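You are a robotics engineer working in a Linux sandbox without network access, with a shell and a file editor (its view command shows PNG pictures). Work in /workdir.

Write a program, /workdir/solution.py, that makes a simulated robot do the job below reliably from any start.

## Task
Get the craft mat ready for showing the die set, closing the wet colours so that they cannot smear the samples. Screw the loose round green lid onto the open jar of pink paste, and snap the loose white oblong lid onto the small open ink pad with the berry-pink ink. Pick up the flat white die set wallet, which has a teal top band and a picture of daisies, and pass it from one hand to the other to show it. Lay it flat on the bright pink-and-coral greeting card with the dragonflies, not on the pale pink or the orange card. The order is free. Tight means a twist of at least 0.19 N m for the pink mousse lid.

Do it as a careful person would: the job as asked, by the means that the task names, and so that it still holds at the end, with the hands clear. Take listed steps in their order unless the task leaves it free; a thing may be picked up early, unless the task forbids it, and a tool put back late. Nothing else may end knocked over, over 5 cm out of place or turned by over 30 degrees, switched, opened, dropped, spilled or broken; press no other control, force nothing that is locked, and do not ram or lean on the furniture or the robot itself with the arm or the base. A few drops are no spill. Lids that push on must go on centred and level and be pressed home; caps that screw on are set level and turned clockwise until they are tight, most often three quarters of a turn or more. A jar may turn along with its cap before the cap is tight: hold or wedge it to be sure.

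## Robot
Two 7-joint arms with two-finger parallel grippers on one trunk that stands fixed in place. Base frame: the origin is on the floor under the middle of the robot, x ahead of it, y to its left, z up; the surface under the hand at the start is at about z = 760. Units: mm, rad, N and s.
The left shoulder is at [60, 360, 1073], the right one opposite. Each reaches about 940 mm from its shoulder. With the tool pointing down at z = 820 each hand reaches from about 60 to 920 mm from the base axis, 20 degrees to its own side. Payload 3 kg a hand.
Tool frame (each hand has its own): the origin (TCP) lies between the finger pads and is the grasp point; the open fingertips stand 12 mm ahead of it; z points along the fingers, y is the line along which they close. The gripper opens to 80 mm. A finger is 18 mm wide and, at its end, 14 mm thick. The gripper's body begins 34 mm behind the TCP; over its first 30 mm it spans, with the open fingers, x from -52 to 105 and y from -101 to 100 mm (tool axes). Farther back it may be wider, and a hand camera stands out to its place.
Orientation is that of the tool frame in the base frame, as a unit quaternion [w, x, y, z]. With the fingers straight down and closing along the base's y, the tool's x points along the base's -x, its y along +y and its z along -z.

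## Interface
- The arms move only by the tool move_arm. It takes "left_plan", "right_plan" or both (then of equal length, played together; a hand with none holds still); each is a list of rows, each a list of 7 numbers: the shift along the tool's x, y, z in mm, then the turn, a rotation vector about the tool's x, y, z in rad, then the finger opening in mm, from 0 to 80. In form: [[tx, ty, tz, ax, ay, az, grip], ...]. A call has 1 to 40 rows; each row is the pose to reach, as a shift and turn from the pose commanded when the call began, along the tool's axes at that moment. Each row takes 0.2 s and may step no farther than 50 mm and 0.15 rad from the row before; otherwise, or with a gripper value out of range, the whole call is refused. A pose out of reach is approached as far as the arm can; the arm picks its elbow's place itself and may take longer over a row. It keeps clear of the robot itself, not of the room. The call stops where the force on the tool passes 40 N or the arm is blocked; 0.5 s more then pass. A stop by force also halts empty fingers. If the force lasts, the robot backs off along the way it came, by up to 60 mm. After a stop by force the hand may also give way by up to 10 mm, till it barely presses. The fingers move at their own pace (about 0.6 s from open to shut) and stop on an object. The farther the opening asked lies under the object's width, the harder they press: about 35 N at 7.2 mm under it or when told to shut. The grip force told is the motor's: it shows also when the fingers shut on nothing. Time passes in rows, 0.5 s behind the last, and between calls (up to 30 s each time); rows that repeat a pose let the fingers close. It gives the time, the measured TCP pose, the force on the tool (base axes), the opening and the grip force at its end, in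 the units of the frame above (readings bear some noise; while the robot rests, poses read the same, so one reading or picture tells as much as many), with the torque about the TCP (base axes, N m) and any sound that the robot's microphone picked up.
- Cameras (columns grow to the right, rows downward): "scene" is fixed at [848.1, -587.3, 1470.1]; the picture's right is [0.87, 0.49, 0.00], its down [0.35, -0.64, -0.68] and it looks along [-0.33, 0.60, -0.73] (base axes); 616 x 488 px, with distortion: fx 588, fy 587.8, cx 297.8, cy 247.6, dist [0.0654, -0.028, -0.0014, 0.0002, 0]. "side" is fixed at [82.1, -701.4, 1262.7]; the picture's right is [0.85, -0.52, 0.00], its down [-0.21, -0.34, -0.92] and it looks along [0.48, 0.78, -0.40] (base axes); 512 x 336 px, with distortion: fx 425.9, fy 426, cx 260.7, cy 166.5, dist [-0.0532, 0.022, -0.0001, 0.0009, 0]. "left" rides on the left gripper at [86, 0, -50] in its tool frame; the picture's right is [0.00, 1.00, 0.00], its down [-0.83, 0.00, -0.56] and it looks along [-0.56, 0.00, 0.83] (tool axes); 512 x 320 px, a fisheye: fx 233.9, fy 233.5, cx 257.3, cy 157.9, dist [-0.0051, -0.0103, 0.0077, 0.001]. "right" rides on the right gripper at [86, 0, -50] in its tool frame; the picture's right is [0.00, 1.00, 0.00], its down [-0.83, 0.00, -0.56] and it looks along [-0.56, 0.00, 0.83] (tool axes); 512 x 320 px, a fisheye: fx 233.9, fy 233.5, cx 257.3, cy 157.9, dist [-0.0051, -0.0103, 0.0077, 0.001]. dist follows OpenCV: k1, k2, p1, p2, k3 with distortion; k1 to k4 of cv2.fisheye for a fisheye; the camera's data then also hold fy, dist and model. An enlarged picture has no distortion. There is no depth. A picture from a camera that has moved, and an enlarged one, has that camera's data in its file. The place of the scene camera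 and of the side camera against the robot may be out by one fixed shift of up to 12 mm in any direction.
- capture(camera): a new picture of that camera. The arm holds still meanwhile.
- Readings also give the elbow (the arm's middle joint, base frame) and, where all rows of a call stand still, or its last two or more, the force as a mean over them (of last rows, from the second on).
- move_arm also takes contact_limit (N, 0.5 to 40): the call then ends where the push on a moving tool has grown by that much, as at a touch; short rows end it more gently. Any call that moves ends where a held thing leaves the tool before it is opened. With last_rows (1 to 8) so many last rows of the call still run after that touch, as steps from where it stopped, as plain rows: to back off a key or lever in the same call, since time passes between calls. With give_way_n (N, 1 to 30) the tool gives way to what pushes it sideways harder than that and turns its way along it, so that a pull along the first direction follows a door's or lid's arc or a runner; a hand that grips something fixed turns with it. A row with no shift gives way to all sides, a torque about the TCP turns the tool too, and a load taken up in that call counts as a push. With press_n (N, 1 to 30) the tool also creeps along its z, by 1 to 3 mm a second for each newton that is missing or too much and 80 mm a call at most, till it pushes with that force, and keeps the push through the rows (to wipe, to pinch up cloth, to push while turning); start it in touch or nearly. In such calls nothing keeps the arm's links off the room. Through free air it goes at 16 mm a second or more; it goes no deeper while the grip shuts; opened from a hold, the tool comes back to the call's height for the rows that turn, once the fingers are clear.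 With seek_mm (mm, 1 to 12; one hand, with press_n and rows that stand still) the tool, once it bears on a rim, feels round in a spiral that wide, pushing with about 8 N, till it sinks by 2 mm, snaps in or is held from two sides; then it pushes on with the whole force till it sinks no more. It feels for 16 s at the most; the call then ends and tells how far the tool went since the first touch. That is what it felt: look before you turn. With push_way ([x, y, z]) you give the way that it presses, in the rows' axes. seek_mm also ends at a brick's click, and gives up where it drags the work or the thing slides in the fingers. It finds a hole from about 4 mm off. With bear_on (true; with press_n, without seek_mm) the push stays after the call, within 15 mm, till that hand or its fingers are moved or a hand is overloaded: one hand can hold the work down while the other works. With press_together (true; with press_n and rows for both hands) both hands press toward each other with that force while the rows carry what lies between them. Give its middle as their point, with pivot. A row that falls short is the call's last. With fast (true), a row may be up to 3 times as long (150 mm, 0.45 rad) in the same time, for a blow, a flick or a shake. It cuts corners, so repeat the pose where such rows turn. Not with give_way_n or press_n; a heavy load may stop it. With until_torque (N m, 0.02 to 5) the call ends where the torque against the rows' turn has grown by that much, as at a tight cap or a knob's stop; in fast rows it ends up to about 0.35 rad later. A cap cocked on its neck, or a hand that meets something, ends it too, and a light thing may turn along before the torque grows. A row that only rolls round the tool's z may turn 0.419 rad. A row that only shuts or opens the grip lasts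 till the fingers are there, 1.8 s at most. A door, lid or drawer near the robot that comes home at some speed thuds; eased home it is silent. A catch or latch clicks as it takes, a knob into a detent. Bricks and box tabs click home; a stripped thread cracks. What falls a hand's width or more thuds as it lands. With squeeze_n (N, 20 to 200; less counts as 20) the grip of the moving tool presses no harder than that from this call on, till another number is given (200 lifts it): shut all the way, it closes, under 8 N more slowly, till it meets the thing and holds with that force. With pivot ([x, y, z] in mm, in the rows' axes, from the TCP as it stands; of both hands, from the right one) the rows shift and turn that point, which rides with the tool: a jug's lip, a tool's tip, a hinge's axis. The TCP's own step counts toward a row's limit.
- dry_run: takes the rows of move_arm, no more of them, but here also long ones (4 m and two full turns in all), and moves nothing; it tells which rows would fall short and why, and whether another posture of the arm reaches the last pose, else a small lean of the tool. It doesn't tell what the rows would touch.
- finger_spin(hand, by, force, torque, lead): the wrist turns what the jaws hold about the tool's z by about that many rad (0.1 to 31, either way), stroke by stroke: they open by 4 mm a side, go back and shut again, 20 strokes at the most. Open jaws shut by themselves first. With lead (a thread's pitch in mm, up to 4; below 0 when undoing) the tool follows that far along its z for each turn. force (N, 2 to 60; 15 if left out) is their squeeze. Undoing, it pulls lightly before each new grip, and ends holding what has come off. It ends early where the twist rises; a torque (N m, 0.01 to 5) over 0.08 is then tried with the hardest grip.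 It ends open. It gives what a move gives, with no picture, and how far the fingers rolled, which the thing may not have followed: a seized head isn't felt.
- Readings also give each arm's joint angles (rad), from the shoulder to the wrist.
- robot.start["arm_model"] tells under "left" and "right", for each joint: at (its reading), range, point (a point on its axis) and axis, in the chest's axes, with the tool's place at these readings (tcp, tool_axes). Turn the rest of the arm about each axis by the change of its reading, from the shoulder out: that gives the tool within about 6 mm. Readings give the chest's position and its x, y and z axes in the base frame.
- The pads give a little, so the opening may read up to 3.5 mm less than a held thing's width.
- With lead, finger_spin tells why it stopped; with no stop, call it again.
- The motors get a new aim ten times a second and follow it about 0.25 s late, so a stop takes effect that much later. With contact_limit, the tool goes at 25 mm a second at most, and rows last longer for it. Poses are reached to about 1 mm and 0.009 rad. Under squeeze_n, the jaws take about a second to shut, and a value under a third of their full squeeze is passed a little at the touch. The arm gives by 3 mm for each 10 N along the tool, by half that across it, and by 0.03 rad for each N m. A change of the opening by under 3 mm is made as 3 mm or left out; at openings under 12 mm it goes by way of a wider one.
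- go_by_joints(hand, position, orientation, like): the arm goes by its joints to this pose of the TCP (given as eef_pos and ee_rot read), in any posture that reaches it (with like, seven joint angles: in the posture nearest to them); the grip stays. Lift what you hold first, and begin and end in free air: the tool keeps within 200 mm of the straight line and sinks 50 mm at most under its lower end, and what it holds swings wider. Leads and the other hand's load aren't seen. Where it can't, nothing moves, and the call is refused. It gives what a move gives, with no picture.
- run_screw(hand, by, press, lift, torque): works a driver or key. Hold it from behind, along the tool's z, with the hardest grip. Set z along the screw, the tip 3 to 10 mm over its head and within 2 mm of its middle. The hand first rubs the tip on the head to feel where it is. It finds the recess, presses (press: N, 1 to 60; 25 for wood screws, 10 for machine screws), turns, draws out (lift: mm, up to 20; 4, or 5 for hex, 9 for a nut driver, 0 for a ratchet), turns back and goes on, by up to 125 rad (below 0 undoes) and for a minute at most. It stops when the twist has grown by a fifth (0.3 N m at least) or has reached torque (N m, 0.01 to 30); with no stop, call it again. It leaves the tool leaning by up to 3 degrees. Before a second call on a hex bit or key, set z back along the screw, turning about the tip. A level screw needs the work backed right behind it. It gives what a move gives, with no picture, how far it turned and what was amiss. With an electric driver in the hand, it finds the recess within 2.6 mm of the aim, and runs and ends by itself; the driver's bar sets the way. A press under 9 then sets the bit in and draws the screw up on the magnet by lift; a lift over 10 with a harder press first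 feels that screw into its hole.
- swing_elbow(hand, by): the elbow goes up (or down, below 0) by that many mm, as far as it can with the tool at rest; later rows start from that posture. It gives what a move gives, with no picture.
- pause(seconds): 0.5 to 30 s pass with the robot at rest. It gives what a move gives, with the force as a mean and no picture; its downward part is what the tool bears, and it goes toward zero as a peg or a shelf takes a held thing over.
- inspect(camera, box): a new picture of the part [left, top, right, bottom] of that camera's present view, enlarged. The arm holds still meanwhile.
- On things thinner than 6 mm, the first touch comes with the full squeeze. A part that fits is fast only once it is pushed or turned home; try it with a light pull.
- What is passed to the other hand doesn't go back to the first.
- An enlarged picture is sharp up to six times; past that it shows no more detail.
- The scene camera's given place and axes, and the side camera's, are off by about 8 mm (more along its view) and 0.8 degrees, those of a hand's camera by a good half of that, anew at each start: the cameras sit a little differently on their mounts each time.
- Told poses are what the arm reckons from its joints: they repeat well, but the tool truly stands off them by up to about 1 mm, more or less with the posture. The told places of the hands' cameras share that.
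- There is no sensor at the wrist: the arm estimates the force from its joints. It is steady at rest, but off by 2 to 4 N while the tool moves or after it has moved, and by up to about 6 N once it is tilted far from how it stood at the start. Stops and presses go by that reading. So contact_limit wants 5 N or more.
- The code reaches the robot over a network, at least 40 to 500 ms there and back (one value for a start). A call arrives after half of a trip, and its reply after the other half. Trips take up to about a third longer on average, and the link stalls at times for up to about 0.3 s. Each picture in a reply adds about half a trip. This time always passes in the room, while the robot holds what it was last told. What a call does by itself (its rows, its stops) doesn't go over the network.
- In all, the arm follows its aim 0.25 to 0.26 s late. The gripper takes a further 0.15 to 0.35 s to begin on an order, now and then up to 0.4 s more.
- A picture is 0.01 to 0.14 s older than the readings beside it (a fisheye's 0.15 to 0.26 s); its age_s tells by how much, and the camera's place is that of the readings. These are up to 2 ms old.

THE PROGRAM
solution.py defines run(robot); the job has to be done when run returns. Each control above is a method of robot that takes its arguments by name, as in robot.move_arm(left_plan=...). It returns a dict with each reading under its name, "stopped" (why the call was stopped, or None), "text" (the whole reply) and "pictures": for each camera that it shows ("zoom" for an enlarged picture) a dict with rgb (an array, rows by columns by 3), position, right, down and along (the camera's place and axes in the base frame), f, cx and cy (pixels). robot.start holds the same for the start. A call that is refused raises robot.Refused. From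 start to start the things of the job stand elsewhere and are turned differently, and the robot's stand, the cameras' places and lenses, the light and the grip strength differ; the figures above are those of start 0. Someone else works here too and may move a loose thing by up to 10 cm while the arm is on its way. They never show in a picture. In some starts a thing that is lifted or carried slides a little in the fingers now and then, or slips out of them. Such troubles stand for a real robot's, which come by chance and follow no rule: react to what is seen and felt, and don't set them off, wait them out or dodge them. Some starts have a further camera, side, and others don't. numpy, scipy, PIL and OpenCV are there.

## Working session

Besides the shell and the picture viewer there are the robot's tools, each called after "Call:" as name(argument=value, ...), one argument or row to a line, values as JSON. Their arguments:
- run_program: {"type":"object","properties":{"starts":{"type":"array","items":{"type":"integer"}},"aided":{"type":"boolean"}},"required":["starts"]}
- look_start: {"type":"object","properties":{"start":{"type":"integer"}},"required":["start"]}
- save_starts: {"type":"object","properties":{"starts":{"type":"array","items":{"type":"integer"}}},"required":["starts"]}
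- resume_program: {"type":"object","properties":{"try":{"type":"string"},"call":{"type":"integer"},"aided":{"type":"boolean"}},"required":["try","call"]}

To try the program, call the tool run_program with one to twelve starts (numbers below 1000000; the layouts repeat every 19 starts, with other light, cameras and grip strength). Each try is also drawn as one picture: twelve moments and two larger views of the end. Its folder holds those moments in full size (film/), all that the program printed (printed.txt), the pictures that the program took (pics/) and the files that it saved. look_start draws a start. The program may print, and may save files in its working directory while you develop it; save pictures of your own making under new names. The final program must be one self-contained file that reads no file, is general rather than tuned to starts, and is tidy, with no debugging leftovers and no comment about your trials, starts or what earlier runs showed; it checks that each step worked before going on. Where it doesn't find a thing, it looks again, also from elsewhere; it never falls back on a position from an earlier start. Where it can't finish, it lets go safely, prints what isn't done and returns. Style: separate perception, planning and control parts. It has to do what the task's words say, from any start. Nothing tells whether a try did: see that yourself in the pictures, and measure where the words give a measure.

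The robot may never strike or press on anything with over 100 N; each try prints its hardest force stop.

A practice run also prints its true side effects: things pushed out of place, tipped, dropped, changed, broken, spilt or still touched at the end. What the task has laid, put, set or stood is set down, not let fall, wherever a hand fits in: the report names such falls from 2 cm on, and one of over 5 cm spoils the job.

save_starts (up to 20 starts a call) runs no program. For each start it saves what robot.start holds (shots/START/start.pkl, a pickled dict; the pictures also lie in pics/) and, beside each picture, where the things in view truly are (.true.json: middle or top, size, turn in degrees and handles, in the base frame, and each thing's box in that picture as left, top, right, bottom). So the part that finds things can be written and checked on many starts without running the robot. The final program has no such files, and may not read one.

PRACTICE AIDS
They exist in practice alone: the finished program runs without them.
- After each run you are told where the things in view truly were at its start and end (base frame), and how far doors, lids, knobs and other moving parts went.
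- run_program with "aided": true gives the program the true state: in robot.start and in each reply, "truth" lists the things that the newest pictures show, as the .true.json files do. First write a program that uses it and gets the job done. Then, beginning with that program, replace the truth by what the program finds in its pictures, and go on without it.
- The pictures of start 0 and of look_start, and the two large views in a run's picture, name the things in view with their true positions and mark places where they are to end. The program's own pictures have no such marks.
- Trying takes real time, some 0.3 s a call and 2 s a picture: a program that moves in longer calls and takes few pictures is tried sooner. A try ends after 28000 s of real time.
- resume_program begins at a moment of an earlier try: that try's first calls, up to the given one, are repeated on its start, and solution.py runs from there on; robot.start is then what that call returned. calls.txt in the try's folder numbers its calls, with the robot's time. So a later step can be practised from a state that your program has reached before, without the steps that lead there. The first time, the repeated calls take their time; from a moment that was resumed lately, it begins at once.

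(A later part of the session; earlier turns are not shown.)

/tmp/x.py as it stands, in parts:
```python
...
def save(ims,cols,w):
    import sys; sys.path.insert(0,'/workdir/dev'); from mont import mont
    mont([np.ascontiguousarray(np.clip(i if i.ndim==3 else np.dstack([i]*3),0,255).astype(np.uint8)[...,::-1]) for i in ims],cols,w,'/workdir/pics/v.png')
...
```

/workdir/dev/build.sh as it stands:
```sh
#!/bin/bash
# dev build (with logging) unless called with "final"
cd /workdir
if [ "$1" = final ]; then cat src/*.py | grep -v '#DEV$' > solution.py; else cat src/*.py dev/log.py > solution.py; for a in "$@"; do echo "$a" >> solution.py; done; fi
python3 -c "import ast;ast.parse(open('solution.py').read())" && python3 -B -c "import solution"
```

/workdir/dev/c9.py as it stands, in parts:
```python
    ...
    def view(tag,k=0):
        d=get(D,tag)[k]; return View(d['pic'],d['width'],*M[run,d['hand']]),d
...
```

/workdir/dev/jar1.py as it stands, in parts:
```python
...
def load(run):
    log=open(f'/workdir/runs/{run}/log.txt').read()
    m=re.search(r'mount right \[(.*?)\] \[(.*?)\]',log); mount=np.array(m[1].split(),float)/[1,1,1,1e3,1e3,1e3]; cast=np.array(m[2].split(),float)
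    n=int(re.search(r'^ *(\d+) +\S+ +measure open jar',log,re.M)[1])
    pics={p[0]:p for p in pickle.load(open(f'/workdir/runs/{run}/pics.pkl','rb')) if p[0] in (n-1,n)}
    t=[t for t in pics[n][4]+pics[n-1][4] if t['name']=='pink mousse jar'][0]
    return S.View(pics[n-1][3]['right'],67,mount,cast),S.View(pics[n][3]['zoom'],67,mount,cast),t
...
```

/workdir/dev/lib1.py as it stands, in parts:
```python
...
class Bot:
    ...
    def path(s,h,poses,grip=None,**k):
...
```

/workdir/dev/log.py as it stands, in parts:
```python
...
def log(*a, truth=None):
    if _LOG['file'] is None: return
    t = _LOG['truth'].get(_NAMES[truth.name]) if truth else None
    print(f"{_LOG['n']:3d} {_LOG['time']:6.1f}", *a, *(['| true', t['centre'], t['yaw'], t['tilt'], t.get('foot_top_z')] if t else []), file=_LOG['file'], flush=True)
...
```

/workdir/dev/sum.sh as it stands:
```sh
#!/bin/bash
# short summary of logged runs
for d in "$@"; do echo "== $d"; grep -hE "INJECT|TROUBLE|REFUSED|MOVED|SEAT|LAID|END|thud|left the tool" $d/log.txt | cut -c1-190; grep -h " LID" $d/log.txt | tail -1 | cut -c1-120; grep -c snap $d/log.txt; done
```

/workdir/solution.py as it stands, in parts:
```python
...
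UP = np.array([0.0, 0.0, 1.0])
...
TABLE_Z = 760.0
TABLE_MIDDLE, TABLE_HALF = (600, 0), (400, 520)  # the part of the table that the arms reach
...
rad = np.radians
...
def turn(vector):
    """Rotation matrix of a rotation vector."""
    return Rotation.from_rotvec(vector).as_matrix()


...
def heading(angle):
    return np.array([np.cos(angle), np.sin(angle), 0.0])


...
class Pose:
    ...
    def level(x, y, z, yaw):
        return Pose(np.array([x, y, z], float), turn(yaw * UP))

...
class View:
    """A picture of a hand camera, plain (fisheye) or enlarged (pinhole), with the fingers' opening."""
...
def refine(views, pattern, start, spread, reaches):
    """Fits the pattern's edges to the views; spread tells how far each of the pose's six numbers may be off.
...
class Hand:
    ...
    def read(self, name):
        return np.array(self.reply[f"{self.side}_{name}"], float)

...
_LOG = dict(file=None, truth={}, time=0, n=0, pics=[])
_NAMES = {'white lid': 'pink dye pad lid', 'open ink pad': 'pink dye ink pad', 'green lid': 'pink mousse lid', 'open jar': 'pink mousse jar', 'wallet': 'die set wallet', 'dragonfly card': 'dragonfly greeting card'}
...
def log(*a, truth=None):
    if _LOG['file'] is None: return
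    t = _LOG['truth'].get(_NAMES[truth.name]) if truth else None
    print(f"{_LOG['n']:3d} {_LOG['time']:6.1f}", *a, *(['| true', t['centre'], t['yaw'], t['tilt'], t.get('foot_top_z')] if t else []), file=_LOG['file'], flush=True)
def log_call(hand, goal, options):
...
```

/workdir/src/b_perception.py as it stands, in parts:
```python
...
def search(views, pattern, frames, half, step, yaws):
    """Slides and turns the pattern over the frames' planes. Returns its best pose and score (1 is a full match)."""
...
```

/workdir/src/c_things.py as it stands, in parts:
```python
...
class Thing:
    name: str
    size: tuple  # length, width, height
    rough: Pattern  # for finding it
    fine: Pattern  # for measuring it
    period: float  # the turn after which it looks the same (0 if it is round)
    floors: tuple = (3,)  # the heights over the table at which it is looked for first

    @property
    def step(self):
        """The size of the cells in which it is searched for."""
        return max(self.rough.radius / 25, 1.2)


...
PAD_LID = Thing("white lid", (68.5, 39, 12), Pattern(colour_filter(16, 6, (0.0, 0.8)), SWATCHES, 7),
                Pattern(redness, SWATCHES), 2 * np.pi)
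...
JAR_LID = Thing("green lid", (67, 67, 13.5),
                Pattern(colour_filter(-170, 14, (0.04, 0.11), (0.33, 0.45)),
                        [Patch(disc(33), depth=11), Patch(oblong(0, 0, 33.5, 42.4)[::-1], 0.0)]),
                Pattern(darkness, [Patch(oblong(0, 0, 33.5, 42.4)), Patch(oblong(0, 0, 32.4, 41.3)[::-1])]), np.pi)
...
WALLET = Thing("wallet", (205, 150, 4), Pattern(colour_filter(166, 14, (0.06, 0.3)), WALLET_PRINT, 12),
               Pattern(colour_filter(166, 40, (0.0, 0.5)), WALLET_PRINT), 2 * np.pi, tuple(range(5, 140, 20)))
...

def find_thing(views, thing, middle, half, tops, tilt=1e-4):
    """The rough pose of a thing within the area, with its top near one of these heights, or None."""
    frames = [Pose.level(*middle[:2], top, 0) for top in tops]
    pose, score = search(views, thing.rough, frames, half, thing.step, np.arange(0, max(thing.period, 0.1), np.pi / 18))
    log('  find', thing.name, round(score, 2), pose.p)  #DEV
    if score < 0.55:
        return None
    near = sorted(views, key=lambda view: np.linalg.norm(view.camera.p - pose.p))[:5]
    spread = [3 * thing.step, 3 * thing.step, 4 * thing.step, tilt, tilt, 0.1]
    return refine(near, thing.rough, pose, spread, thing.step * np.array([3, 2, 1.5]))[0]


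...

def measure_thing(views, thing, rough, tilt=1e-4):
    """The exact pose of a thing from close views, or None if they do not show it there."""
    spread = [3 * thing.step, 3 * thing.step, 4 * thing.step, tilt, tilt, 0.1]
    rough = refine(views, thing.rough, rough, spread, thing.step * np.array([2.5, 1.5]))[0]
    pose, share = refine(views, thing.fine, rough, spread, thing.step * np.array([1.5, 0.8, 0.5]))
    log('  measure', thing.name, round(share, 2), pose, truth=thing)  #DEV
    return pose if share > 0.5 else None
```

```bash
cd /workdir && dev/sum.sh runs/024_start20[1-9] runs/024_start21? | grep -v "^[01]$" | cut -c1-170 | awk '{k=$0; sub(/^ *[0-9]+ +[0-9.]+ /,"",k); if (k!=p) print; p=k}' | grep -v "MOVED green.*None$" 
```

```text
== runs/024_start201
 36   79.0 INJECT drop <[520.5 -33.  889.6] yaw -75.5 tilt 180.0>
 37   80.7     . r <[519.6 -32.7 889.5] yaw -75.5 tilt 179.8> miss 0.6 0.002 w 79.8 0.1 F [ 0.7 -0.6  1.2] q [ 0.3  0.3  0.3  2.2 -0.1  0.7 -1.1]   heard: thud
 38   83.0 TROUBLE close_ink_pad the right arm lost it
 95  186.7 SEAT white lid [-0.18 -0.05  5.38] 0.09926839097183883
 97  192.8 END 193
== runs/024_start202
 37   80.3 INJECT drop <[517.3 -56.3 845.2] yaw -66.4 tilt 179.8>
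 39   84.7 TROUBLE close_ink_pad the right arm lost it
 97  191.1 SEAT white lid [-0.    1.33  5.72] 0.3072353105185584
 99  197.4 END 197
== runs/024_start203
 41   81.6 INJECT drop <[ 538.9 -156.7  832. ] yaw -65.6 tilt 179.9>
 43   85.8 TROUBLE close_ink_pad the right arm lost it
 77  147.9 MOVED white lid <[ 540.6 -158.5  772.7] yaw 18.8 tilt 0.0> <[ 538.2 -156.7  785.2] yaw 24.5 tilt 0.1>
102  182.1 SEAT white lid [-0.29  0.27  6.22] 0.159582134707635
104  188.4 END 182
== runs/024_start204
 35   68.6 INJECT drop <[597.2 -87.3 889.6] yaw 42.4 tilt 155.1>
 36   70.4     . r <[596.9 -88.2 889.4] yaw 42.4 tilt 155.1> miss 0.8 0.002 w 80.0 0.0 F [-1.4 -1.8 -2.2] q [-0.   0.4  0.5  2.3 -0.2  0.1 -3.3]   heard: thud
 37   72.4 TROUBLE close_jar the right arm lost it
 72  122.7 MOVED green lid <[599.6 -87.4 783.3] yaw -1.6 tilt 0.0> <[598.4 -87.  786.3] yaw 175.5 tilt 12.6>
 79  130.3 TROUBLE close_jar something is in the way at the green lid
147  208.1 SEAT green lid [ 0.11 -0.21  7.73] 0.16722749555203156
246  370.8 END 312
243  362.8 LID [1.7  2.15 4.95] sunk 2.8 twist 0.19
== runs/024_start205
 35   67.4 INJECT drop <[ 772.3 -100.3  889.8] yaw 42.6 tilt 150.0>
 37   71.2 TROUBLE close_jar the right arm lost it
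 71  124.8 MOVED green lid <[ 769.3 -186.9  776.1] yaw 138.6 tilt 0.0> <[ 768.  -184.3  781.6] yaw 137.8 tilt 11.9>
 75  130.7 TROUBLE close_jar the right arm cannot reach its goal
 80  135.7 TROUBLE recover the right arm cannot reach its goal
 87  143.2 MOVED green lid <[ 768.  -184.3  781.6] yaw 137.8 tilt 11.9> <[ 769.  -185.2  763.2] yaw 138.5 tilt 5.6>
 91  148.6 TROUBLE close_jar the right arm cannot reach its goal
 96  153.6 TROUBLE let_go the right arm cannot reach its goal
106  164.8 TROUBLE close_jar the right arm cannot reach its goal
109  168.3 TROUBLE recover the right arm stopped in row 2 (right hand): the force on the tool passed its limit at 40 N (the readings are from after the stop); the command
117  177.0 TROUBLE close_jar something is in the way at the green lid
142  210.4 END 192
== runs/024_start206
 35   78.7 INJECT drop <[ 745.3 -144.5  866.3] yaw 44.5 tilt 154.9>
 37   82.9 TROUBLE close_jar the right arm lost it
 99  182.1 TROUBLE close_jar the green lid cannot be measured
138  234.1 TROUBLE close_jar the green lid cannot be measured
172  280.1 TROUBLE close_jar the green lid cannot be measured
206  326.2 TROUBLE close_jar the green lid cannot be measured
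239  371.1 TROUBLE close_jar the green lid cannot be measured
244  381.5 END 308
== runs/024_start207
 40   70.9 INJECT drop <[818.9 -80.9 855.8] yaw 45.2 tilt 155.0>
 42   74.4 TROUBLE close_jar the right arm lost it
 92  145.6 MOVED open jar <[819.7 -81.4 802.1] yaw -0.1 tilt 0.0> None
112  175.6 MOVED open jar <[690.8  54.1 798.5] yaw -0.0 tilt 0.0> None
131  206.2 MOVED open jar <[ 894.8 -288.   799.8] yaw 0.1 tilt 0.0> None
149  235.6 MOVED open jar <[687.   56.8 797.7] yaw -0.2 tilt 0.0> None
166  261.9 MOVED open jar <[788.7  28.8 797.9] yaw 0.1 tilt 0.0> None
169  264.4 TROUBLE close_jar the open jar cannot be measured
175  274.3 TROUBLE close_jar the right arm cannot reach its goal
227  354.8 MOVED open jar <[691.5  44.7 799.5] yaw 0.1 tilt 0.0> None
244  381.1 MOVED open jar <[690.2  54.5 798.8] yaw -0.2 tilt 0.0> None
261  407.4 MOVED open jar <[ 899.8 -296.   798.6] yaw 0.0 tilt 0.0> None
280  437.9 MOVED open jar <[755.5  31.4 799.1] yaw -0.2 tilt 0.0> None
286  446.3 TROUBLE close_jar the right arm cannot reach its goal
310  483.4 END 476
== runs/024_start208
 34   72.9 INJECT drop <[342.9 119.4 903.5] yaw -179.5 tilt 99.5>
 36   77.1 TROUBLE show_wallet the right arm lost it
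 67  131.2 LAID <[696.5 142.7 777. ] yaw 5.1 tilt 2.4> <[695.5 148.8 773.6] yaw 5.3 tilt 0.0>
 68  134.1 END 173
== runs/024_start209
 37   80.6 INJECT drop <[294.4  68.5 950.7] yaw -179.6 tilt 90.2>
 39   84.9 TROUBLE show_wallet the right arm lost it
109  215.8 LAID <[649.6  94.6 777.2] yaw 5.2 tilt 2.4> <[646.5  99.9 773.8] yaw 5.3 tilt 0.0>
110  219.0 END 214
== runs/024_start210
 53  121.5 INJECT drop <[433.3 248.3 948.7] yaw 179.8 tilt 91.7>
 55  126.2 TROUBLE show_wallet the left arm lost it
123  265.5 LAID <[697.5 144.3 776.7] yaw 5.5 tilt 2.5> <[696.3 149.1 773.5] yaw 5.3 tilt 0.0>
124  269.3 END 262
== runs/024_start211
 54  107.1 INJECT drop <[533.6 166.5 936.8] yaw -177.8 tilt 111.3>
 56  111.3 TROUBLE show_wallet the left arm lost it
 90  161.6 LAID <[530.4 105.5 820.3] yaw 23.9 tilt 21.1> <[645.9  98.3 770.6] yaw 5.4 tilt 0.0>
103  185.8 LAID <[542.6 100.5 821.2] yaw 18.6 tilt 22.9> <[645.9  98.3 770.6] yaw 5.4 tilt 0.0>
116  209.7 LAID <[550.1  98.5 818.4] yaw 17.1 tilt 21.2> <[645.9  98.3 770.6] yaw 5.4 tilt 0.0>
125  226.8 TROUBLE show_wallet the wallet does not lie flat on the card
133  238.3 LAID <[564.9  98.8 816. ] yaw 16.3 tilt 23.2> <[645.9  98.3 770.6] yaw 5.4 tilt 0.0>
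146  258.6 LAID <[565.4  97.7 815.7] yaw 15.8 tilt 18.6> <[645.9  98.3 770.6] yaw 5.4 tilt 0.0>
159  282.3 LAID <[569.  100.1 780.1] yaw 13.0 tilt 1.4> <[645.9  98.3 770.6] yaw 5.4 tilt 0.0>
168  299.3 TROUBLE show_wallet the wallet does not lie flat on the card
176  309.0 LAID <[645.5  97.4 776.8] yaw 13.3 tilt 2.9> <[645.9  98.3 770.6] yaw 5.4 tilt 0.0>
177  312.0 END 269
== runs/024_start212
 52  107.9 INJECT drop <[644.1 144.5 929. ] yaw -175.2 tilt 125.7>
 54  112.3 TROUBLE show_wallet the left arm lost it
 88  165.1 LAID <[645.8 132.1 776.6] yaw 5.7 tilt 3.8> <[646.1  98.8 769.8] yaw 5.2 tilt 0.0>
102  188.9 LAID <[648.2  96.9 776.3] yaw 9.2 tilt 2.6> <[646.1  98.8 769.8] yaw 5.2 tilt 0.0>
103  192.7 END 199
```

```bash
cd /workdir && python3 - <<'EOF'
from PIL import Image
import glob
rows=[]
for s,idx in ((205,[5,8,11]),(206,[3,6,11]),(207,[3,6,11]),(211,[4,6,11])):
    f=sorted(glob.glob(f'runs/024_start{s}/film/*.png'))
    rows.append([Image.open(f[i]) for i in idx]); print([f[i].split('/')[-1] for i in idx], rows[-1][0].size)
W,H=400,280
im=Image.new('RGB',(3*W,4*H))
for r,row in enumerate(rows):
    for c,i in enumerate(row):
        w,h=i.size
        im.paste(i.crop((int(w*.15),int(h*.25),int(w*.85),int(h*.98))).resize((W,H),Image.LANCZOS),(c*W,r*H))
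im.save('/tmp/m.png')
EOF
```

```text
['05_91s.png', '08_145s.png', '11_210s.png'] (640, 400)
['03_83s.png', '06_159s.png', '11_382s.png'] (640, 400)
['03_88s.png', '06_175s.png', '11_483s.png'] (640, 400)
['04_94s.png', '06_140s.png', '11_312s.png'] (640, 400)
```

View /tmp/m.png

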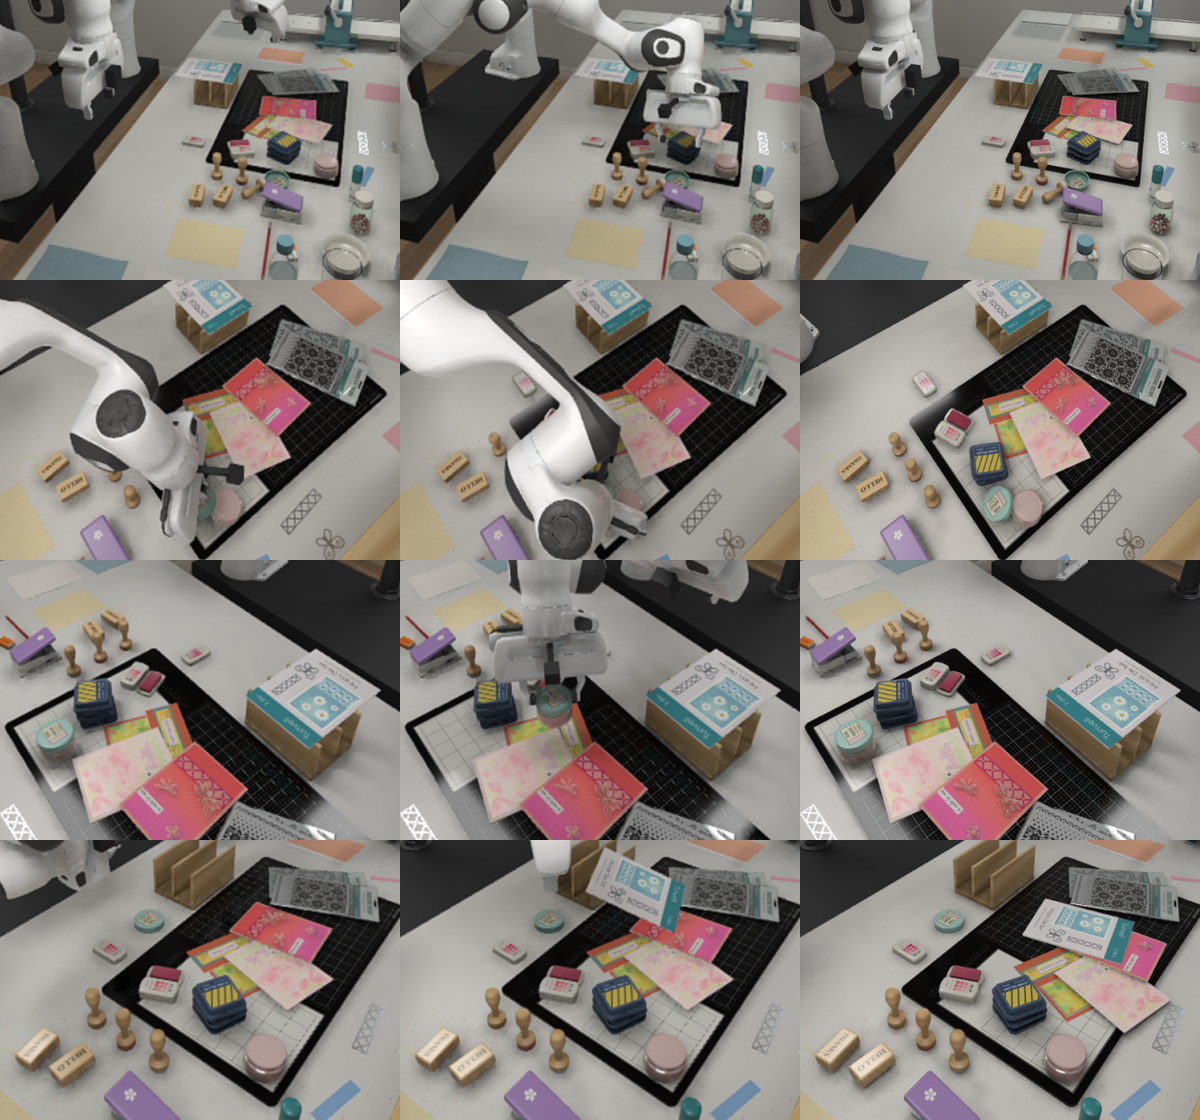

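```bash
cd /workdir && python3 - <<'EOF'
import glob,re,numpy as np
num=r'(-?\d+\.?\d*)'
for f in sorted(glob.glob('runs/0*/log.txt')):
    if '024_' in f: continue
    tcp={}; w={}; out=[]
    for l in open(f):
        m=re.search(r'\. ([lr]) <\[\s*'+num+r'\s+'+num+r'\s+'+num+r'\s*\] yaw '+num+' tilt '+num+r'>.* w '+num+' '+num,l)
        if m: tcp[m[1]]=np.array([float(m[i]) for i in (2,3,4)]); w[m[1]]=(float(m[7]),float(m[8]))
        m=re.search(r'measure (white lid|green lid|wallet) \S+ <\[\s*'+num+r'\s+'+num+r'\s+'+num+r'\s*\] yaw '+num+' tilt '+num,l)
        if m:
            p=np.array([float(m[i]) for i in (2,3,4)])
            for s in 'rl':
                if s in w and w[s][1]>8 and w[s][0]<75 and (m[1]=='wallet')==(w[s][0]<10):
                    out.append(f"{m[1][:2]}{s} {np.round(p-tcp[s]).astype(int)} t{m[6]}"); break
    if out: print(f[5:18], w and '', ' | '.join(out))
EOF
ls -d runs/*106*; grep -n "thud\|left the\|leaves" runs/0*/log.txt | grep -v 024_ | cut -c1-420
```

```text
013_start57/l  whr [ 0 -1 -9] t0.3 | grr [ 3  0 -5] t0.6
014_start72/l  whr [-1 -1 -4] t0.5 | grr [ 1 -1 -4] t0.5 | war [71 64  4] t1.0 | wal [ -1 -62   2] t1.3
015_start101/  whr [ 0  0 -4] t0.4 | grr [ 0 -1 -4] t0.4 | war [70 63  4] t1.6 | wal [ -1 -62   5] t2.7
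015_start102/  whr [-1  0 -3] t0.5 | grr [ 0 -1 -3] t0.5 | war [71 62  4] t2.2 | wal [  1 -60   3] t2.5
015_start103/  whr [-1 -1 -3] t0.2 | grr [ 1 -1 -3] t0.3 | war [70 64  4] t1.8 | wal [ -1 -62   3] t2.1
015_start104/  whr [-1  0 -4] t0.3 | grr [ 0  0 -3] t0.2 | war [70 63  4] t1.9 | wal [  0 -61   2] t2.1
015_start105/  whr [-1 -1 -3] t0.3 | grr [ 0  0 -3] t0.3 | war [71 64  4] t2.1 | wal [ -2 -61   0] t0.7
015_start106/  whr [ 0 -1 -3] t2.8 | grr [ 1 -1 -3] t1.5 | war [71 63  4] t2.0 | wal [ -2 -64   6] t3.4
018_start103/  war [71 63  4] t2.1 | wal [  0 -70   3] t1.6
018_start104/  war [70 64  5] t2.1 | wal [  1 -69   2] t2.0
018_start106/  war [71 64  5] t2.5 | wal [  0 -72   4] t3.6
018_start107/  war [71 62  4] t2.1 | wal [ -2 -68   2] t1.1
019_start108/  whr [-1  0 -4] t0.4 | grr [ 0 -1 -4] t0.4 | war [69 64  4] t1.7 | wal [ -1 -68   2] t0.5
019_start109/  whr [-2  0 -4] t0.5 | grr [ 1  0 -4] t0.2 | war [71 63  3] t1.5 | wal [ -1 -70   4] t1.2
019_start110/  whr [ 0 -1 -7] t0.2 | grr [ 1  0 -6] t0.9 | war [70 64  4] t0.9 | wal [  0 -70   2] t1.9
019_start111/  whr [ 0  0 -3] t0.1 | grr [ 1 -1 -3] t0.2 | war [71 64  3] t2.1 | wal [ -2 -71   2] t1.2
019_start112/  whr [-1  2 -3] t0.7 | grr [ 2  1 -6] t0.4 | war [69 65  6] t2.2 | wal [  1 -70   4] t2.8
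019_start113/  whr [-1  0 -3] t0.2 | grr [ 2  0 -6] t0.2 | war [70 65  4] t2.5 | wal [ -1 -71   5] t2.9
019_start114/  whr [ 0  0 -3] t0.2 | grr [ 0 -1 -3] t0.2 | war [69 64  5] t2.0 | wal [  0 -67   4] t1.4
019_start115/  whr [-1  0 -3] t0.3 | grr [ 1 -1 -3] t0.2 | war [71 64  4] t2.0 | wal [ -1 -70   3] t2.0
019_start116/  whr [-1  0 -3] t0.2 | grr [ 0  0 -3] t0.4 | war [70 63  4] t2.1 | wal [  0 -69   2] t0.9
019_start117/  whr [-1  0 -3] t0.1 | grr [ 0 -1 -4] t0.3 | war [70 63  3] t1.7 | wal [ -1 -69   2] t0.6
021_start110/  whr [ 0  0 -7] t0.3 | grr [ 1 -1 -3] t0.3 | war [70 64  4] t0.3
021_start116/  whr [-1  0 -4] t0.3 | grr [ 1  0 -6] t0.7 | war [72 64  2] t0.3 | wal [  0 -69   1] t0.4
023_start121/  whr [-1  0 -4] t0.2 | grr [ 0  0 -6] t0.3 | war [70 64  4] t1.0 | wal [ -1 -70   2] t0.9
023_start122/  whr [ 0  0 -3] t0.2 | grr [ 1  0 -4] t0.3 | war [70 63  4] t0.7 | wal [  1 -70   1] t1.1
023_start123/  whr [-1  0 -3] t0.4 | grr [ 0  0 -3] t0.4 | war [70 64  3] t1.3 | wal [ -1 -70   3] t0.3
023_start124/  whr [-1  0 -3] t0.1 | grr [ 0  0 -4] t0.2 | war [70 64  3] t1.5 | wal [ -1 -69   3] t1.0
023_start125/  whr [ 0  0 -3] t0.4 | grr [ 1 -1 -5] t0.8 | war [69 64  5] t0.5 | wal [ -1 -71   1] t1.3
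023_start126/  whr [-1  0 -4] t0.3 | grr [ 1 -1 -4] t0.1 | war [71 63  4] t1.1 | wal [ -2 -69   3] t0.7
023_start127/  whr [-1  0 -3] t0.0 | grr [ 0 -2 -3] t0.1 | war [69 64  3] t0.5 | wal [  0 -70   1] t1.7
023_start129/  whr [ -1   0 -11] t1.9 | grr [ 1 -1 -2] t0.1 | war [69 63  4] t1.1 | wal [ -2 -69   2] t1.5
runs/015_start106
runs/018_start106
runs/015_start106/log.txt:32: 35   70.7     . r <[567.7  -7.8 889.1] yaw -65.8 tilt 179.7> miss 44.4 0.005 w 43.5 0.0 F [-0.9  0.7 -0.3]  STOP heard: thud / stopped in row 1 (right hand): the held thing left the tool; the commanded pose is now the measured one
runs/015_start106/log.txt:33: 35   70.7 TROUBLE close_ink_pad the right arm stopped in row 1 (right hand): the held thing left the tool; the commanded pose is now the measured one
```

```bash
cd /workdir && for d in runs/01[3459]_* runs/021_* runs/023_* runs/024_start20[1-7]; do [ -f $d/log.txt ] && echo $(basename $d) $(grep -m1 "measure white lid" $d/log.txt | sed 's/.*<\[//; s/ tilt.*//') "|" $(grep -m1 "measure green lid" $d/log.txt | sed 's/.*<\[//; s/ tilt.*//') $(grep -c MOVED $d/log.txt); done
```

```text
013_start57 400.1 -169.1 771.7] yaw -0.0 | 400.5 -49.9 773.2] yaw 0.0 0
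014_start72 498.9 -70.8 772.2] yaw 0.0 | 500.2 48.4 773.4] yaw 0.0 0
015_start101 449.9 -69.4 771.7] yaw 0.0 | 450.5 50. 773.2] yaw 0.1 0
015_start102 448.9 -119.9 771.8] yaw 0.0 | 450.1 -0.8 773.5] yaw 0.1 0
015_start103 449.9 -120.3 772.2] yaw -0.2 | 451.2 -1.2 773.7] yaw -0.0 0
015_start104 448.9 -119.8 771.3] yaw 0.0 | 449.5 -0.6 772.9] yaw 0.1 0
015_start105 398.2 -120. 771.3] yaw 0.1 | 399.2 -1.3 773. ] yaw 0.1 0
015_start106 450.1 -71.1 772. ] yaw -0.0 | 451. 48.4 773.5] yaw -0.0 0
019_start108 399.3 -170. 772.4] yaw -0.1 | 399.7 -51.2 773.9] yaw -0.0 0
019_start109 449.5 -120.6 772.5] yaw 0.1 | 450.7 -1.3 773.9] yaw 0.1 0
019_start110 499.6 -69.9 771.7] yaw -0.1 | 500.7 49. 773.1] yaw -0.0 0
019_start111 399.9 -120.3 771.3] yaw -0.1 | 401.3 -1.7 772.8] yaw -0.0 0
019_start112 452.1 -118.8 772.9] yaw -0.1 | 451.4 -0.6 773.5] yaw -0.1 0
019_start113 449.4 -121.1 771.5] yaw -0.0 | 450.2 -1.8 773.1] yaw 0.0 0
019_start114 400.3 -169.2 772. ] yaw -0.1 | 402.2 -50.8 774. ] yaw -0.0 0
019_start115 449.5 -121.5 771.6] yaw -0.1 | 450.7 -2.9 772.9] yaw -0.1 0
019_start116 398.9 -169.4 771.5] yaw 0.1 | 399.8 -50.6 773.1] yaw 0.1 0
019_start117 399. -169. 771.6] yaw 0.0 | 400. -51. 772.8] yaw 0.1 0
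021_start110 499.5 -70.1 771.7] yaw -0.1 | 500.4 49. 773.3] yaw -0.0 0
021_start116 398.9 -169.5 771.5] yaw 0.1 | 399.9 -50.3 773.2] yaw 0.1 0
023_start121 448.4 -120.1 771.3] yaw -0.0 | 449.8 -0.8 773.3] yaw 0.0 0
023_start122 449.3 -119.4 771.5] yaw -0.0 | 450.1 -0.5 773.2] yaw 0.1 0
023_start123 448.7 -120.2 771.3] yaw -0.0 | 449.7 -1.1 773.1] yaw 0.1 0
023_start124 398.9 -119.8 771.9] yaw -0.1 | 399.4 -0.4 773.4] yaw 0.0 0
023_start125 449.5 -70.9 771.4] yaw -0.0 | 450.6 48.1 772.8] yaw 0.0 0
023_start126 399.4 -120.1 771.8] yaw 0.1 | 400.3 -1.2 773.2] yaw 0.1 0
023_start127 399.1 -170.4 772.3] yaw 0.0 | 400.5 -51.2 773.3] yaw 0.0 0
023_start129 498.7 -70.4 771.8] yaw 0.1 | 499.4 48.9 773.6] yaw 0.1 0
024_start201 449.4 -70.9 771.7] yaw -0.0 | 0
024_start202 399.4 -119.5 772.1] yaw 0.0 | 0
024_start203 399. -170.2 771.9] yaw 0.2 | 1
024_start204 | 451. -0.9 773. ] yaw 0.1 1
024_start205 | 500.1 49.4 773.7] yaw 0.1 2
024_start206 | 400.4 -2. 773.1] yaw 0.0 25
024_start207 | 450.5 -0.5 773.1] yaw 0.1 11
```

```bash
cd /workdir && sed -n '/TROUBLE/,$p' runs/024_start206/log.txt | grep -v "  \. " | head -14 | cut -c1-200; echo; sed -n '/TROUBLE/,$p' runs/024_start207/log.txt | grep -v "  \. " | head -6 | cut -c1-200; echo;  sed -n '/TROUBLE/,$p' runs/024_start203/log.txt | grep -v "joints" | tail -32 | cut -c1-170 | sed 's/ q \[.*\]//'; echo; sed -n '/TROUBLE/,$p' runs/024_start204/log.txt | grep -v "joints" | sed -n 4,28p | cut -c1-190 | sed 's/ q \[[^]]*\]//'
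```

```text
 37   82.9 TROUBLE close_jar the right arm lost it
 67  133.0   find green lid 0.74 [ 746.76 -143.52  776.5 ]
 70  144.5   find green lid 0.5 [ 749.55 -145.26  784.83]
 70  144.5 MOVED green lid <[ 747.2 -143.6  784.8] yaw -2.5 tilt 0.0> None
 73  148.2   find green lid 0.68 [ 746.67 -145.5   776.5 ]
 76  152.3   find green lid 0.46 [ 751.23 -154.47  775.42]
 76  152.3 MOVED green lid <[ 745.  -143.6  775.4] yaw 3.9 tilt 0.0> None
 79  156.1   find green lid 0.68 [ 747.03 -145.47  776.5 ]
 81  159.2   find green lid 0.45 [ 751.91 -151.55  773.53]
 81  159.2 MOVED green lid <[ 745.6 -143.3  773.5] yaw 3.2 tilt 0.0> None
 84  163.0   find green lid 0.69 [ 746.39 -145.19  776.5 ]
 87  167.1   find green lid 0.39 [ 748.55 -149.48  773.97]
 87  167.1 MOVED green lid <[ 744.9 -142.6  774. ] yaw 3.9 tilt 0.0> None
 90  170.9   find green lid 0.66 [ 745.67 -145.76  776.5 ]

 42   74.4 TROUBLE close_jar the right arm lost it
 72  114.7   find green lid 0.6 [827.28 -81.48 776.5 ]
 75  126.6   find green lid 0.45 [ 806.91 -100.33  783.8 ]
 75  126.6 MOVED green lid <[825.7 -82.9 783.8] yaw 0.3 tilt 0.0> None
 78  129.4   find green lid 0.51 [813.27 -87.37 776.5 ]
 78  129.4   find green lid 0.96 [819.87 -79.45 816.5 ]

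 76  147.9   find white lid 0.81 [ 534.73 -145.17  772.71]
 77  147.9   measure white lid 1.0 <[ 538.2 -156.7  785.2] yaw 24.5 tilt 0.1> | true [539.0, -157.0, 780.0] -66.0 0 [774.0, 785.0]
 77  147.9 MOVED white lid <[ 540.6 -158.5  772.7] yaw 18.8 tilt 0.0> <[ 538.2 -156.7  785.2] yaw 24.5 tilt 0.1>
 78  150.5     . r <[ 534.4 -153.5  838.4] yaw -65.3 tilt 179.7> miss 0.3 0.005 w 79.7 0.1 F [ 0.4 -1.7  1.5]   
 79  150.5   find white lid 0.88 [ 538.24 -156.59  785.18]
 80  150.5   measure white lid 1.0 <[ 538.4 -156.8  785.4] yaw 24.5 tilt 0.1> | true [539.0, -157.0, 780.0] -66.0 0 [774.0, 785.0]
 81  153.1     . r <[ 538.2 -156.1  818.1] yaw -65.3 tilt 179.9> miss 0.8 0.004 w 79.7 0.0 F [-1.1 -1.1  0.1]   
 82  155.3     . r <[ 538.9 -157.2  788.9] yaw -65.5 tilt 179.7> miss 0.8 0.003 w 79.7 0.1 F [-0.6  0.8 -2.3] contact_limit=8  
 83  157.6     . r <[ 538.9 -157.2  788.9] yaw -65.5 tilt 179.7> miss 0.8 0.002 w 66.8 36.9 F [-0.4  0.7 -2.3]   
 84  159.1     . r <[ 538.3 -156.9  828.1] yaw -65.5 tilt 179.9> miss 0.3 0.002 w 66.8 37.0 F [-2.3 -0.9  0.6]   
 85  160.4     . r <[ 538.1 -156.8  890.5] yaw -65.3 tilt 179.7> miss 0.6 0.004 w 66.8 36.5 F [ 1.  -0.7  1. ]   
 86  161.7     . r <[ 515.3 -107.1  889.9] yaw -65.3 tilt 179.7> miss 0.7 0.009 w 66.8 37.4 F [-0.3 -0.4 -1.4]   
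 87  163.1     . r <[ 515.7 -106.8  847.8] yaw -65.5 tilt 179.7> miss 0.2 0.006 w 66.8 36.3 F [-2.7  0.   0.8]   
 88  163.1   find open ink pad 0.95 [ 538.26 -156.72  777.84]
 89  163.1   measure open ink pad 1.0 <[ 537.7 -156.9  777.9] yaw 24.1 tilt 0.0> | true [539.0, -157.0, 773.0] -66.0 0 [766.0, 779.0]
 90  163.1   find white lid 0.87 [ 514.99 -106.31  843.8 ]
 91  163.1   measure white lid 0.99 <[ 515.  -107.3  844.4] yaw 24.6 tilt 0.2> | true [516.0, -107.0, 839.0] -66.0 0 [833.0, 845.0]
 92  167.5     . r <[ 538.1 -156.7  832.6] yaw -65.9 tilt 179.8> miss 0.5 0.002 w 66.8 36.9 F [-0.7 -0.6 -0.1]   
 93  169.0     . r <[ 538.8 -156.6  801.2] yaw -66.0 tilt 179.7> miss 0.4 0.004 w 66.8 37.5 F [-1.1 -0.1  0.3]   
 94  171.6     . r <[ 538.2 -156.3  788.6] yaw -66.0 tilt 179.7> miss 6.3 0.004 w 66.8 37.0 F [-0.4 -1.   0.5] contact_limit=6 STOP
 94  171.6 TOUCH white lid True [-0.23  0.14  1.29]
 95  174.5     . r <[ 540.5 -155.4  787.2] yaw -65.9 tilt 179.6> miss 2.8 0.005 w 66.8 37.3 F [-3.4 -2.2 21.3] press_n=22  heard: s
 96  176.6     . r <[ 538.1 -156.6  787.4] yaw -65.9 tilt 179.9> miss 1.2 0.003 w 66.8 37.3 F [-0.7  0.2  3.3] press_n=1  
 97  178.3     . r <[ 538.3 -156.5  786.4] yaw -65.9 tilt 179.9> miss 2.2 0.003 w 79.7 0.0 F [-0.9  0.6  0.7]   
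 98  179.8     . r <[ 537.7 -156.2  816.3] yaw -65.9 tilt 179.9> miss 2.4 0.003 w 79.7 0.0 F [-1.2 -0.7 -1.5]   
 99  181.0     . r <[ 539.  -156.9  818.9] yaw -65.9 tilt 179.9> miss 1.0 0.003 w 79.7 0.0 F [-1.1 -1.3 -1.3]   
100  182.1     . r <[ 538.3 -157.9  834.3] yaw -66.0 tilt 179.7> miss 1.3 0.005 w 79.7 0.2 F [-0.4 -0.3  0.7]   
101  182.1   find white lid 0.9 [ 537.76 -156.8   783.93]
102  182.1   measure white lid 1.0 <[ 537.4 -156.6  784.1] yaw 24.1 tilt 0.2> | true [538.0, -156.0, 778.0] -66.0 0 [772.0, 784.0]
102  182.1 SEAT white lid [-0.29  0.27  6.22] 0.159582134707635
103  185.4     . r <[ 538.1 -157.3 1011.1] yaw -66.0 tilt 179.7> miss 1.3 0.005 w 79.7 0.0 F [-2.  -0.3 -1.4]   
104  188.4 END 182

 41   78.2     . r <[ 584.8  -99.9 1009.1] yaw 42.3 tilt 155.1> miss 1.4 0.003 w 80.0 0.0 F [-0.8 -0.3 -0.4]   
 42   79.0     . r <[ 584.1  -98.4 1011. ] yaw 42.4 tilt 155.1> miss 1.2 0.002 w 80.0 0.2 F [-1.4 -0.6 -0.7]   
 44   81.6     . l <[ 399.8  420.1 1060.1] yaw 180.0 tilt 179.9> miss 0.2 0.002 w 80.0 0.1 F [-1.1 -1.8 -1. ]   
 68  113.8   find green lid 0.76 [601.56 -88.08 776.5 ]
 70  122.7     . r <[599.1 -87.3 836.3] yaw -45.3 tilt 155.0> miss 0.5 0.005 w 80.0 0.1 F [-0.3 -0.3  0.2]   
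 71  122.7   find green lid 0.79 [596.67 -87.7  783.29]
 72  122.7   measure green lid 0.99 <[598.4 -87.  786.3] yaw 175.5 tilt 12.6> | true [598.0, -88.0, 780.0] -93.0 13 [763.0, 797.0]
 72  122.7 MOVED green lid <[599.6 -87.4 783.3] yaw -1.6 tilt 0.0> <[598.4 -87.  786.3] yaw 175.5 tilt 12.6>
 73  124.3     . r <[599.2 -87.6 890.2] yaw -45.2 tilt 155.1> miss 0.5 0.004 w 80.0 0.1 F [-0.7 -0.3 -0.3]   
 74  125.5     . r <[594.5 -83.3 889.9] yaw -24.3 tilt 153.2> miss 0.6 0.003 w 80.0 0.0 F [ 0.1  0.5 -1.2]   
 75  126.7     . r <[594.9 -83.3 839.8] yaw -24.4 tilt 153.2> miss 0.6 0.002 w 80.0 0.1 F [-0.7 -0.9 -1.9]   
 76  126.7   find green lid 0.87 [598.07 -88.64 786.32]
 77  126.7   measure green lid 0.99 <[598.8 -87.2 786.5] yaw 175.5 tilt 12.5> | true [598.0, -88.0, 780.0] -93.0 13 [763.0, 797.0]
 78  128.0     . r <[599.3 -85.8 819.9] yaw -24.4 tilt 153.3> miss 1.0 0.003 w 80.0 0.1 F [ 0.6 -0.7 -2. ]   
 79  130.3     . r <[599.8 -86.3 794.3] yaw -24.6 tilt 153.5> miss 4.9 0.008 w 79.6 0.1 F [ 1.2 -1.4  0.7] contact_limit=8 STOP stopped in row 7 (right
 79  130.3 TROUBLE close_jar something is in the way at the green lid
 81  132.8     . r <[599.6 -86.2 794.2] yaw -24.7 tilt 153.5> miss 0.2 0.002 w 79.8 0.1 F [ 1.4 -0.9  1. ]   
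 82  134.2     . r <[588.6 -71.5 829.8] yaw -24.4 tilt 153.3> miss 1.0 0.004 w 80.0 0.0 F [ 0.3 -0.1 -2.9]   
 83  135.8     . r <[ 589.1  -70.7 1009.5] yaw -24.5 tilt 153.4> miss 1.2 0.005 w 80.0 0.0 F [ 0.2 -0.4 -2.6]   
 85  138.4     . l <[ 400.   420.  1060.4] yaw 180.0 tilt 179.9> miss 0.4 0.002 w 80.0 0.0 F [-0.7 -0.4 -1.8]   
 87  141.4     . r <[598.8 -86.7 839.5] yaw -24.6 tilt 153.3> miss 0.4 0.004 w 80.0 0.1 F [ 0.2  1.1 -1.3]   
 88  141.4   find green lid 0.87 [598.48 -87.48 786.5 ]
 89  141.4   measure green lid 0.99 <[598.6 -87.  786.6] yaw 175.5 tilt 12.5> | true [598.0, -88.0, 780.0] -93.0 13 [763.0, 797.0]
 90  142.7     . r <[598.9 -86.7 819.8] yaw -24.6 tilt 153.3> miss 0.4 0.004 w 80.0 0.0 F [ 0.3 -0.3  0. ]   
 91  145.0     . r <[599.5 -86.1 794.3] yaw -24.7 tilt 153.5> miss 4.9 0.012 w 80.0 0.8 F [0.6 0.6 1.4] contact_limit=8 STOP stopped in row 7 (right ha
```

```bash
cd /workdir && cp -r src /tmp/src_v2 && python3 - <<'EOF'
def sub(path, a, b):
    s = open(path).read(); assert s.count(a) == 1, (path, a, s.count(a)); open(path, 'w').write(s.replace(a, b))
def between(path, a, b, new):
    s = open(path).read(); i = s.index(a); j = s.index(b, i); open(path, 'w').write(s[:i] + new + s[j:])

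# ---- perception
between('src/c_things.py', 'def find_thing(', 'def measure_thing(', '''def match(views, thing, frames, half):
    """The best pose for a thing in these frames' planes, up to half off their origins, and its score."""
    return search(views, thing.rough, frames, half, thing.step, np.arange(0, max(thing.period, 0.1), np.pi / 18))


def find_thing(views, thing, expected, half, tilt=1e-4):
    """The rough pose of a thing that may be off the expected one by half, and tilted by about tilt, or None."""
    pose, score = match(views, thing, [expected], half)
    log('  find', thing.name, round(score, 2), pose)  #DEV
    if score < 0.55:
        return None
    near = sorted(views, key=lambda view: np.linalg.norm(view.camera.p - pose.p))[:5]
    spread = [3 * thing.step, 3 * thing.step, 4 * thing.step, tilt, tilt, 0.1]
    return refine(near, thing.rough, pose, spread, thing.step * np.array([3, 2, 1.5]))[0]


def find_anywhere(views, thing, middle=TABLE_MIDDLE, half=TABLE_HALF):
    """The rough pose of a thing within the area, or None."""
    frames = [Pose.level(*middle[:2], TABLE_Z + floor + thing.size[2], 0) for floor in thing.floors]
    return find_thing(views, thing, match(views, thing, frames, half)[0], 10)


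def find_fallen(views, thing):
    """The rough pose of a thing that may have come to lie on or against others, or None."""
    frames = [Pose.level(*TABLE_MIDDLE, TABLE_Z + floor + thing.size[2], 0) for floor in range(3, 100, 10)]
    pose = match(views, thing, frames, TABLE_HALF)[0]
    slopes = [0 * UP] + [rad(angle) * heading(rad(way)) for angle in (14, 28, 42) for way in range(0, 360, 30)]
    frames = [Pose(pose.p + height * UP, turn(slope)) for slope in slopes for height in (-8, 0, 8)]
    return find_thing(views, thing, match(views, thing, frames, 20)[0], 10, 0.1)


''')
sub('src/c_things.py', "the heights over the table at which it is looked for first", "the heights over the table at which it may stand")
EOF
cat > dev/c17.py <<'EOF'
import sys, pickle, time, re
sys.path.insert(0, '/workdir')
from solution import *
import solution
solution._LOG['file'] = sys.stdout
for run, thing in [(201,PAD_LID),(202,PAD_LID),(203,PAD_LID),(204,JAR_LID),(205,JAR_LID),(206,JAR_LID),(207,JAR_LID),(209,WALLET),(210,WALLET),(211,WALLET),(212,WALLET)]:
    d = f'/workdir/runs/024_start{run}'
    pics = pickle.load(open(d + '/pics.pkl', 'rb'))
    txt = open(d + '/log.txt').read()
    n0 = int(re.search(r'(\d+) +\S+ TROUBLE', txt)[1]); n1 = int(re.search(r'(\d+) +\S+ +find', txt[txt.index('TROUBLE'):])[1])
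    cal = {}
    for m in re.finditer(r'mount (\w+) \[(.*?)\] \[(.*?)\]', txt):
        cal[m[1]] = (np.array(m[2].split(), float) / [1,1,1,1e3,1e3,1e3], np.array(m[3].split(), float))
    views, tr = [], None
    for n, name, k, p, truth in pics:
        if n0 < n <= n1 and name == 'capture':
            views.append(View(p[k['camera']], 80, *cal[k['camera']]))
            for t in truth or []:
                if t['name'] == solution._NAMES[thing.name]: tr = t
    t0 = time.time(); pose = find_fallen(views, thing)
    print(run, len(views), pose, round(time.time() - t0, 1), 's | true', tr and (tr['centre'], tr['yaw'], tr['tilt'], tr['foot_top_z']))
EOF
bash dev/build.sh && python3 -B dev/c17.py
```

```text
  0    0.0   find white lid 0.84 <[519.6 -32.7 775.1] yaw 16.5 tilt 28.0>
201 11 <[519.4 -32.3 776.1] yaw 14.7 tilt 7.9> 37.7 s | true ([519.0, -32.0, 772.0], -76.0, 0, [766.0, 778.0])
  0    0.0   find white lid 0.83 <[516.8 -56.7 775.3] yaw 19.5 tilt 14.0>
202 11 <[517.3 -57.3 778.6] yaw 22.8 tilt 5.4> 32.7 s | true ([517.0, -58.0, 774.0], -67.0, 3, [766.0, 781.0])
  0    0.0   find white lid 0.82 <[ 540.3 -154.1  779. ] yaw 11.5 tilt 42.0>
203 11 <[ 539.6 -154.9  780.4] yaw 18.0 tilt 31.5> 30.7 s | true ([539.0, -157.0, 780.0], -66.0, 0, [774.0, 785.0])
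  0    0.0   find green lid 0.83 <[603.2 -83.6 791.7] yaw -3.2 tilt 28.0>
204 11 <[600.5 -86.3 787.2] yaw -5.4 tilt 17.4> 16.9 s | true ([598.0, -88.0, 780.0], -93.0, 13, [763.0, 797.0])
  0    0.0   find green lid 0.89 <[ 769.1 -187.9  784.1] yaw 140.6 tilt 14.0>
205 11 <[ 769.3 -187.3  778. ] yaw 139.0 tilt 10.0> 17.1 s | true ([770.0, -187.0, 770.0], 48.0, 175, [759.0, 781.0])
  0    0.0   find green lid 0.89 <[ 745.2 -146.5  793.9] yaw -3.2 tilt 28.0>
206 11 <[ 743.8 -147.   795.2] yaw -5.4 tilt 33.5> 16.5 s | true ([747.0, -143.0, 791.0], -85.0, 35, [759.0, 824.0])
  0    0.0   find green lid 0.88 <[819.  -80.6 806.3] yaw 0.8 tilt 14.0>
207 11 <[819.  -81.  808.1] yaw 0.1 tilt 2.9> 16.8 s | true ([819.0, -81.0, 802.0], -90.0, 0, [796.0, 809.0])
  0    0.0   find wallet 0.82 <[357.6 130.4 825.9] yaw -0.7 tilt 14.0>
209 11 <[355.3 134.  850.2] yaw -4.9 tilt 1.9> 7.4 s | true ([354.0, 134.0, 848.0], -95.0, 0, [847.0, 848.0])
  0    0.0   find wallet 0.86 <[433.7 176.1 857. ] yaw 0.0 tilt 0.0>
210 11 <[433.5 179.1 850.3] yaw 0.7 tilt 0.7> 7.6 s | true ([432.0, 178.0, 848.0], -90.0, 0, [847.0, 848.0])
  0    0.0   find wallet 0.82 <[525.8 104.5 804.4] yaw 20.6 tilt 14.0>
211 11 <[530.1 105.8 818.8] yaw 24.0 tilt 21.2> 7.4 s | true ([528.0, 105.0, 818.0], -69.0, 21, [773.0, 862.0])
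  0    0.0   find wallet 0.84 <[647.4 130.  767.4] yaw 9.7 tilt 14.0>
212 11 <[646.2 131.4 775.8] yaw 5.6 tilt 1.7> 7.3 s | true ([644.0, 131.0, 775.0], -85.0, 1, [773.0, 777.0])
```

```bash
cd /workdir && for t in "white lid" "green lid" "wallet" "open jar" "open ink pad" "dragonfly card"; do echo "$t:" $(for f in runs/019*/log.txt runs/02[134]*/log.txt; do grep -m1 "find $t" $f | sed "s/.*find $t //; s/ .*//"; done | sort -n | tr '\n' ' '); done
```

```text
white lid: 0.81 0.82 0.82 0.83 0.83 0.83 0.83 0.83 0.83 0.83 0.83 0.84 0.84 0.84 0.84 0.84 0.85 0.85 0.86 0.86 0.86 0.86 0.86 0.86 0.86 0.87 0.87 0.87 0.87 0.87 0.88 0.88
green lid: 0.9 0.9 0.9 0.91 0.91 0.91 0.91 0.91 0.91 0.92 0.92 0.92 0.92 0.92 0.92 0.92 0.92 0.92 0.92 0.92 0.92 0.92 0.92 0.92 0.92 0.92 0.92 0.92 0.93 0.93 0.93 0.93
wallet: 0.85 0.85 0.85 0.85 0.85 0.85 0.85 0.85 0.85 0.85 0.85 0.85 0.85 0.85 0.85 0.85 0.85 0.86 0.86 0.86 0.86 0.86 0.86 0.86 0.86 0.86 0.86 0.86 0.87 0.87 0.88 0.89
open jar: 0.8 0.81 0.82 0.82 0.84 0.85 0.86 0.86 0.87 0.87 0.87 0.87 0.87 0.87 0.88 0.88 0.89 0.89 0.89 0.89 0.89 0.89 0.89 0.89 0.89 0.89 0.9 0.9 0.9 0.9 0.9 0.91
open ink pad: 0.95 0.95 0.95 0.95 0.96 0.96 0.96 0.96 0.96 0.96 0.96 0.96 0.96 0.96 0.96 0.96 0.96 0.96 0.96 0.96 0.96 0.96 0.96 0.96 0.96 0.96 0.96 0.96 0.96 0.96 0.97 0.97
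dragonfly card: 0.88 0.88 0.88 0.88 0.88 0.88 0.88 0.88 0.88 0.88 0.88 0.88 0.88 0.88 0.88 0.88 0.89 0.89 0.89 0.89 0.89 0.89 0.89 0.89 0.89 0.89 0.89 0.89 0.89 0.89 0.89 0.89
```

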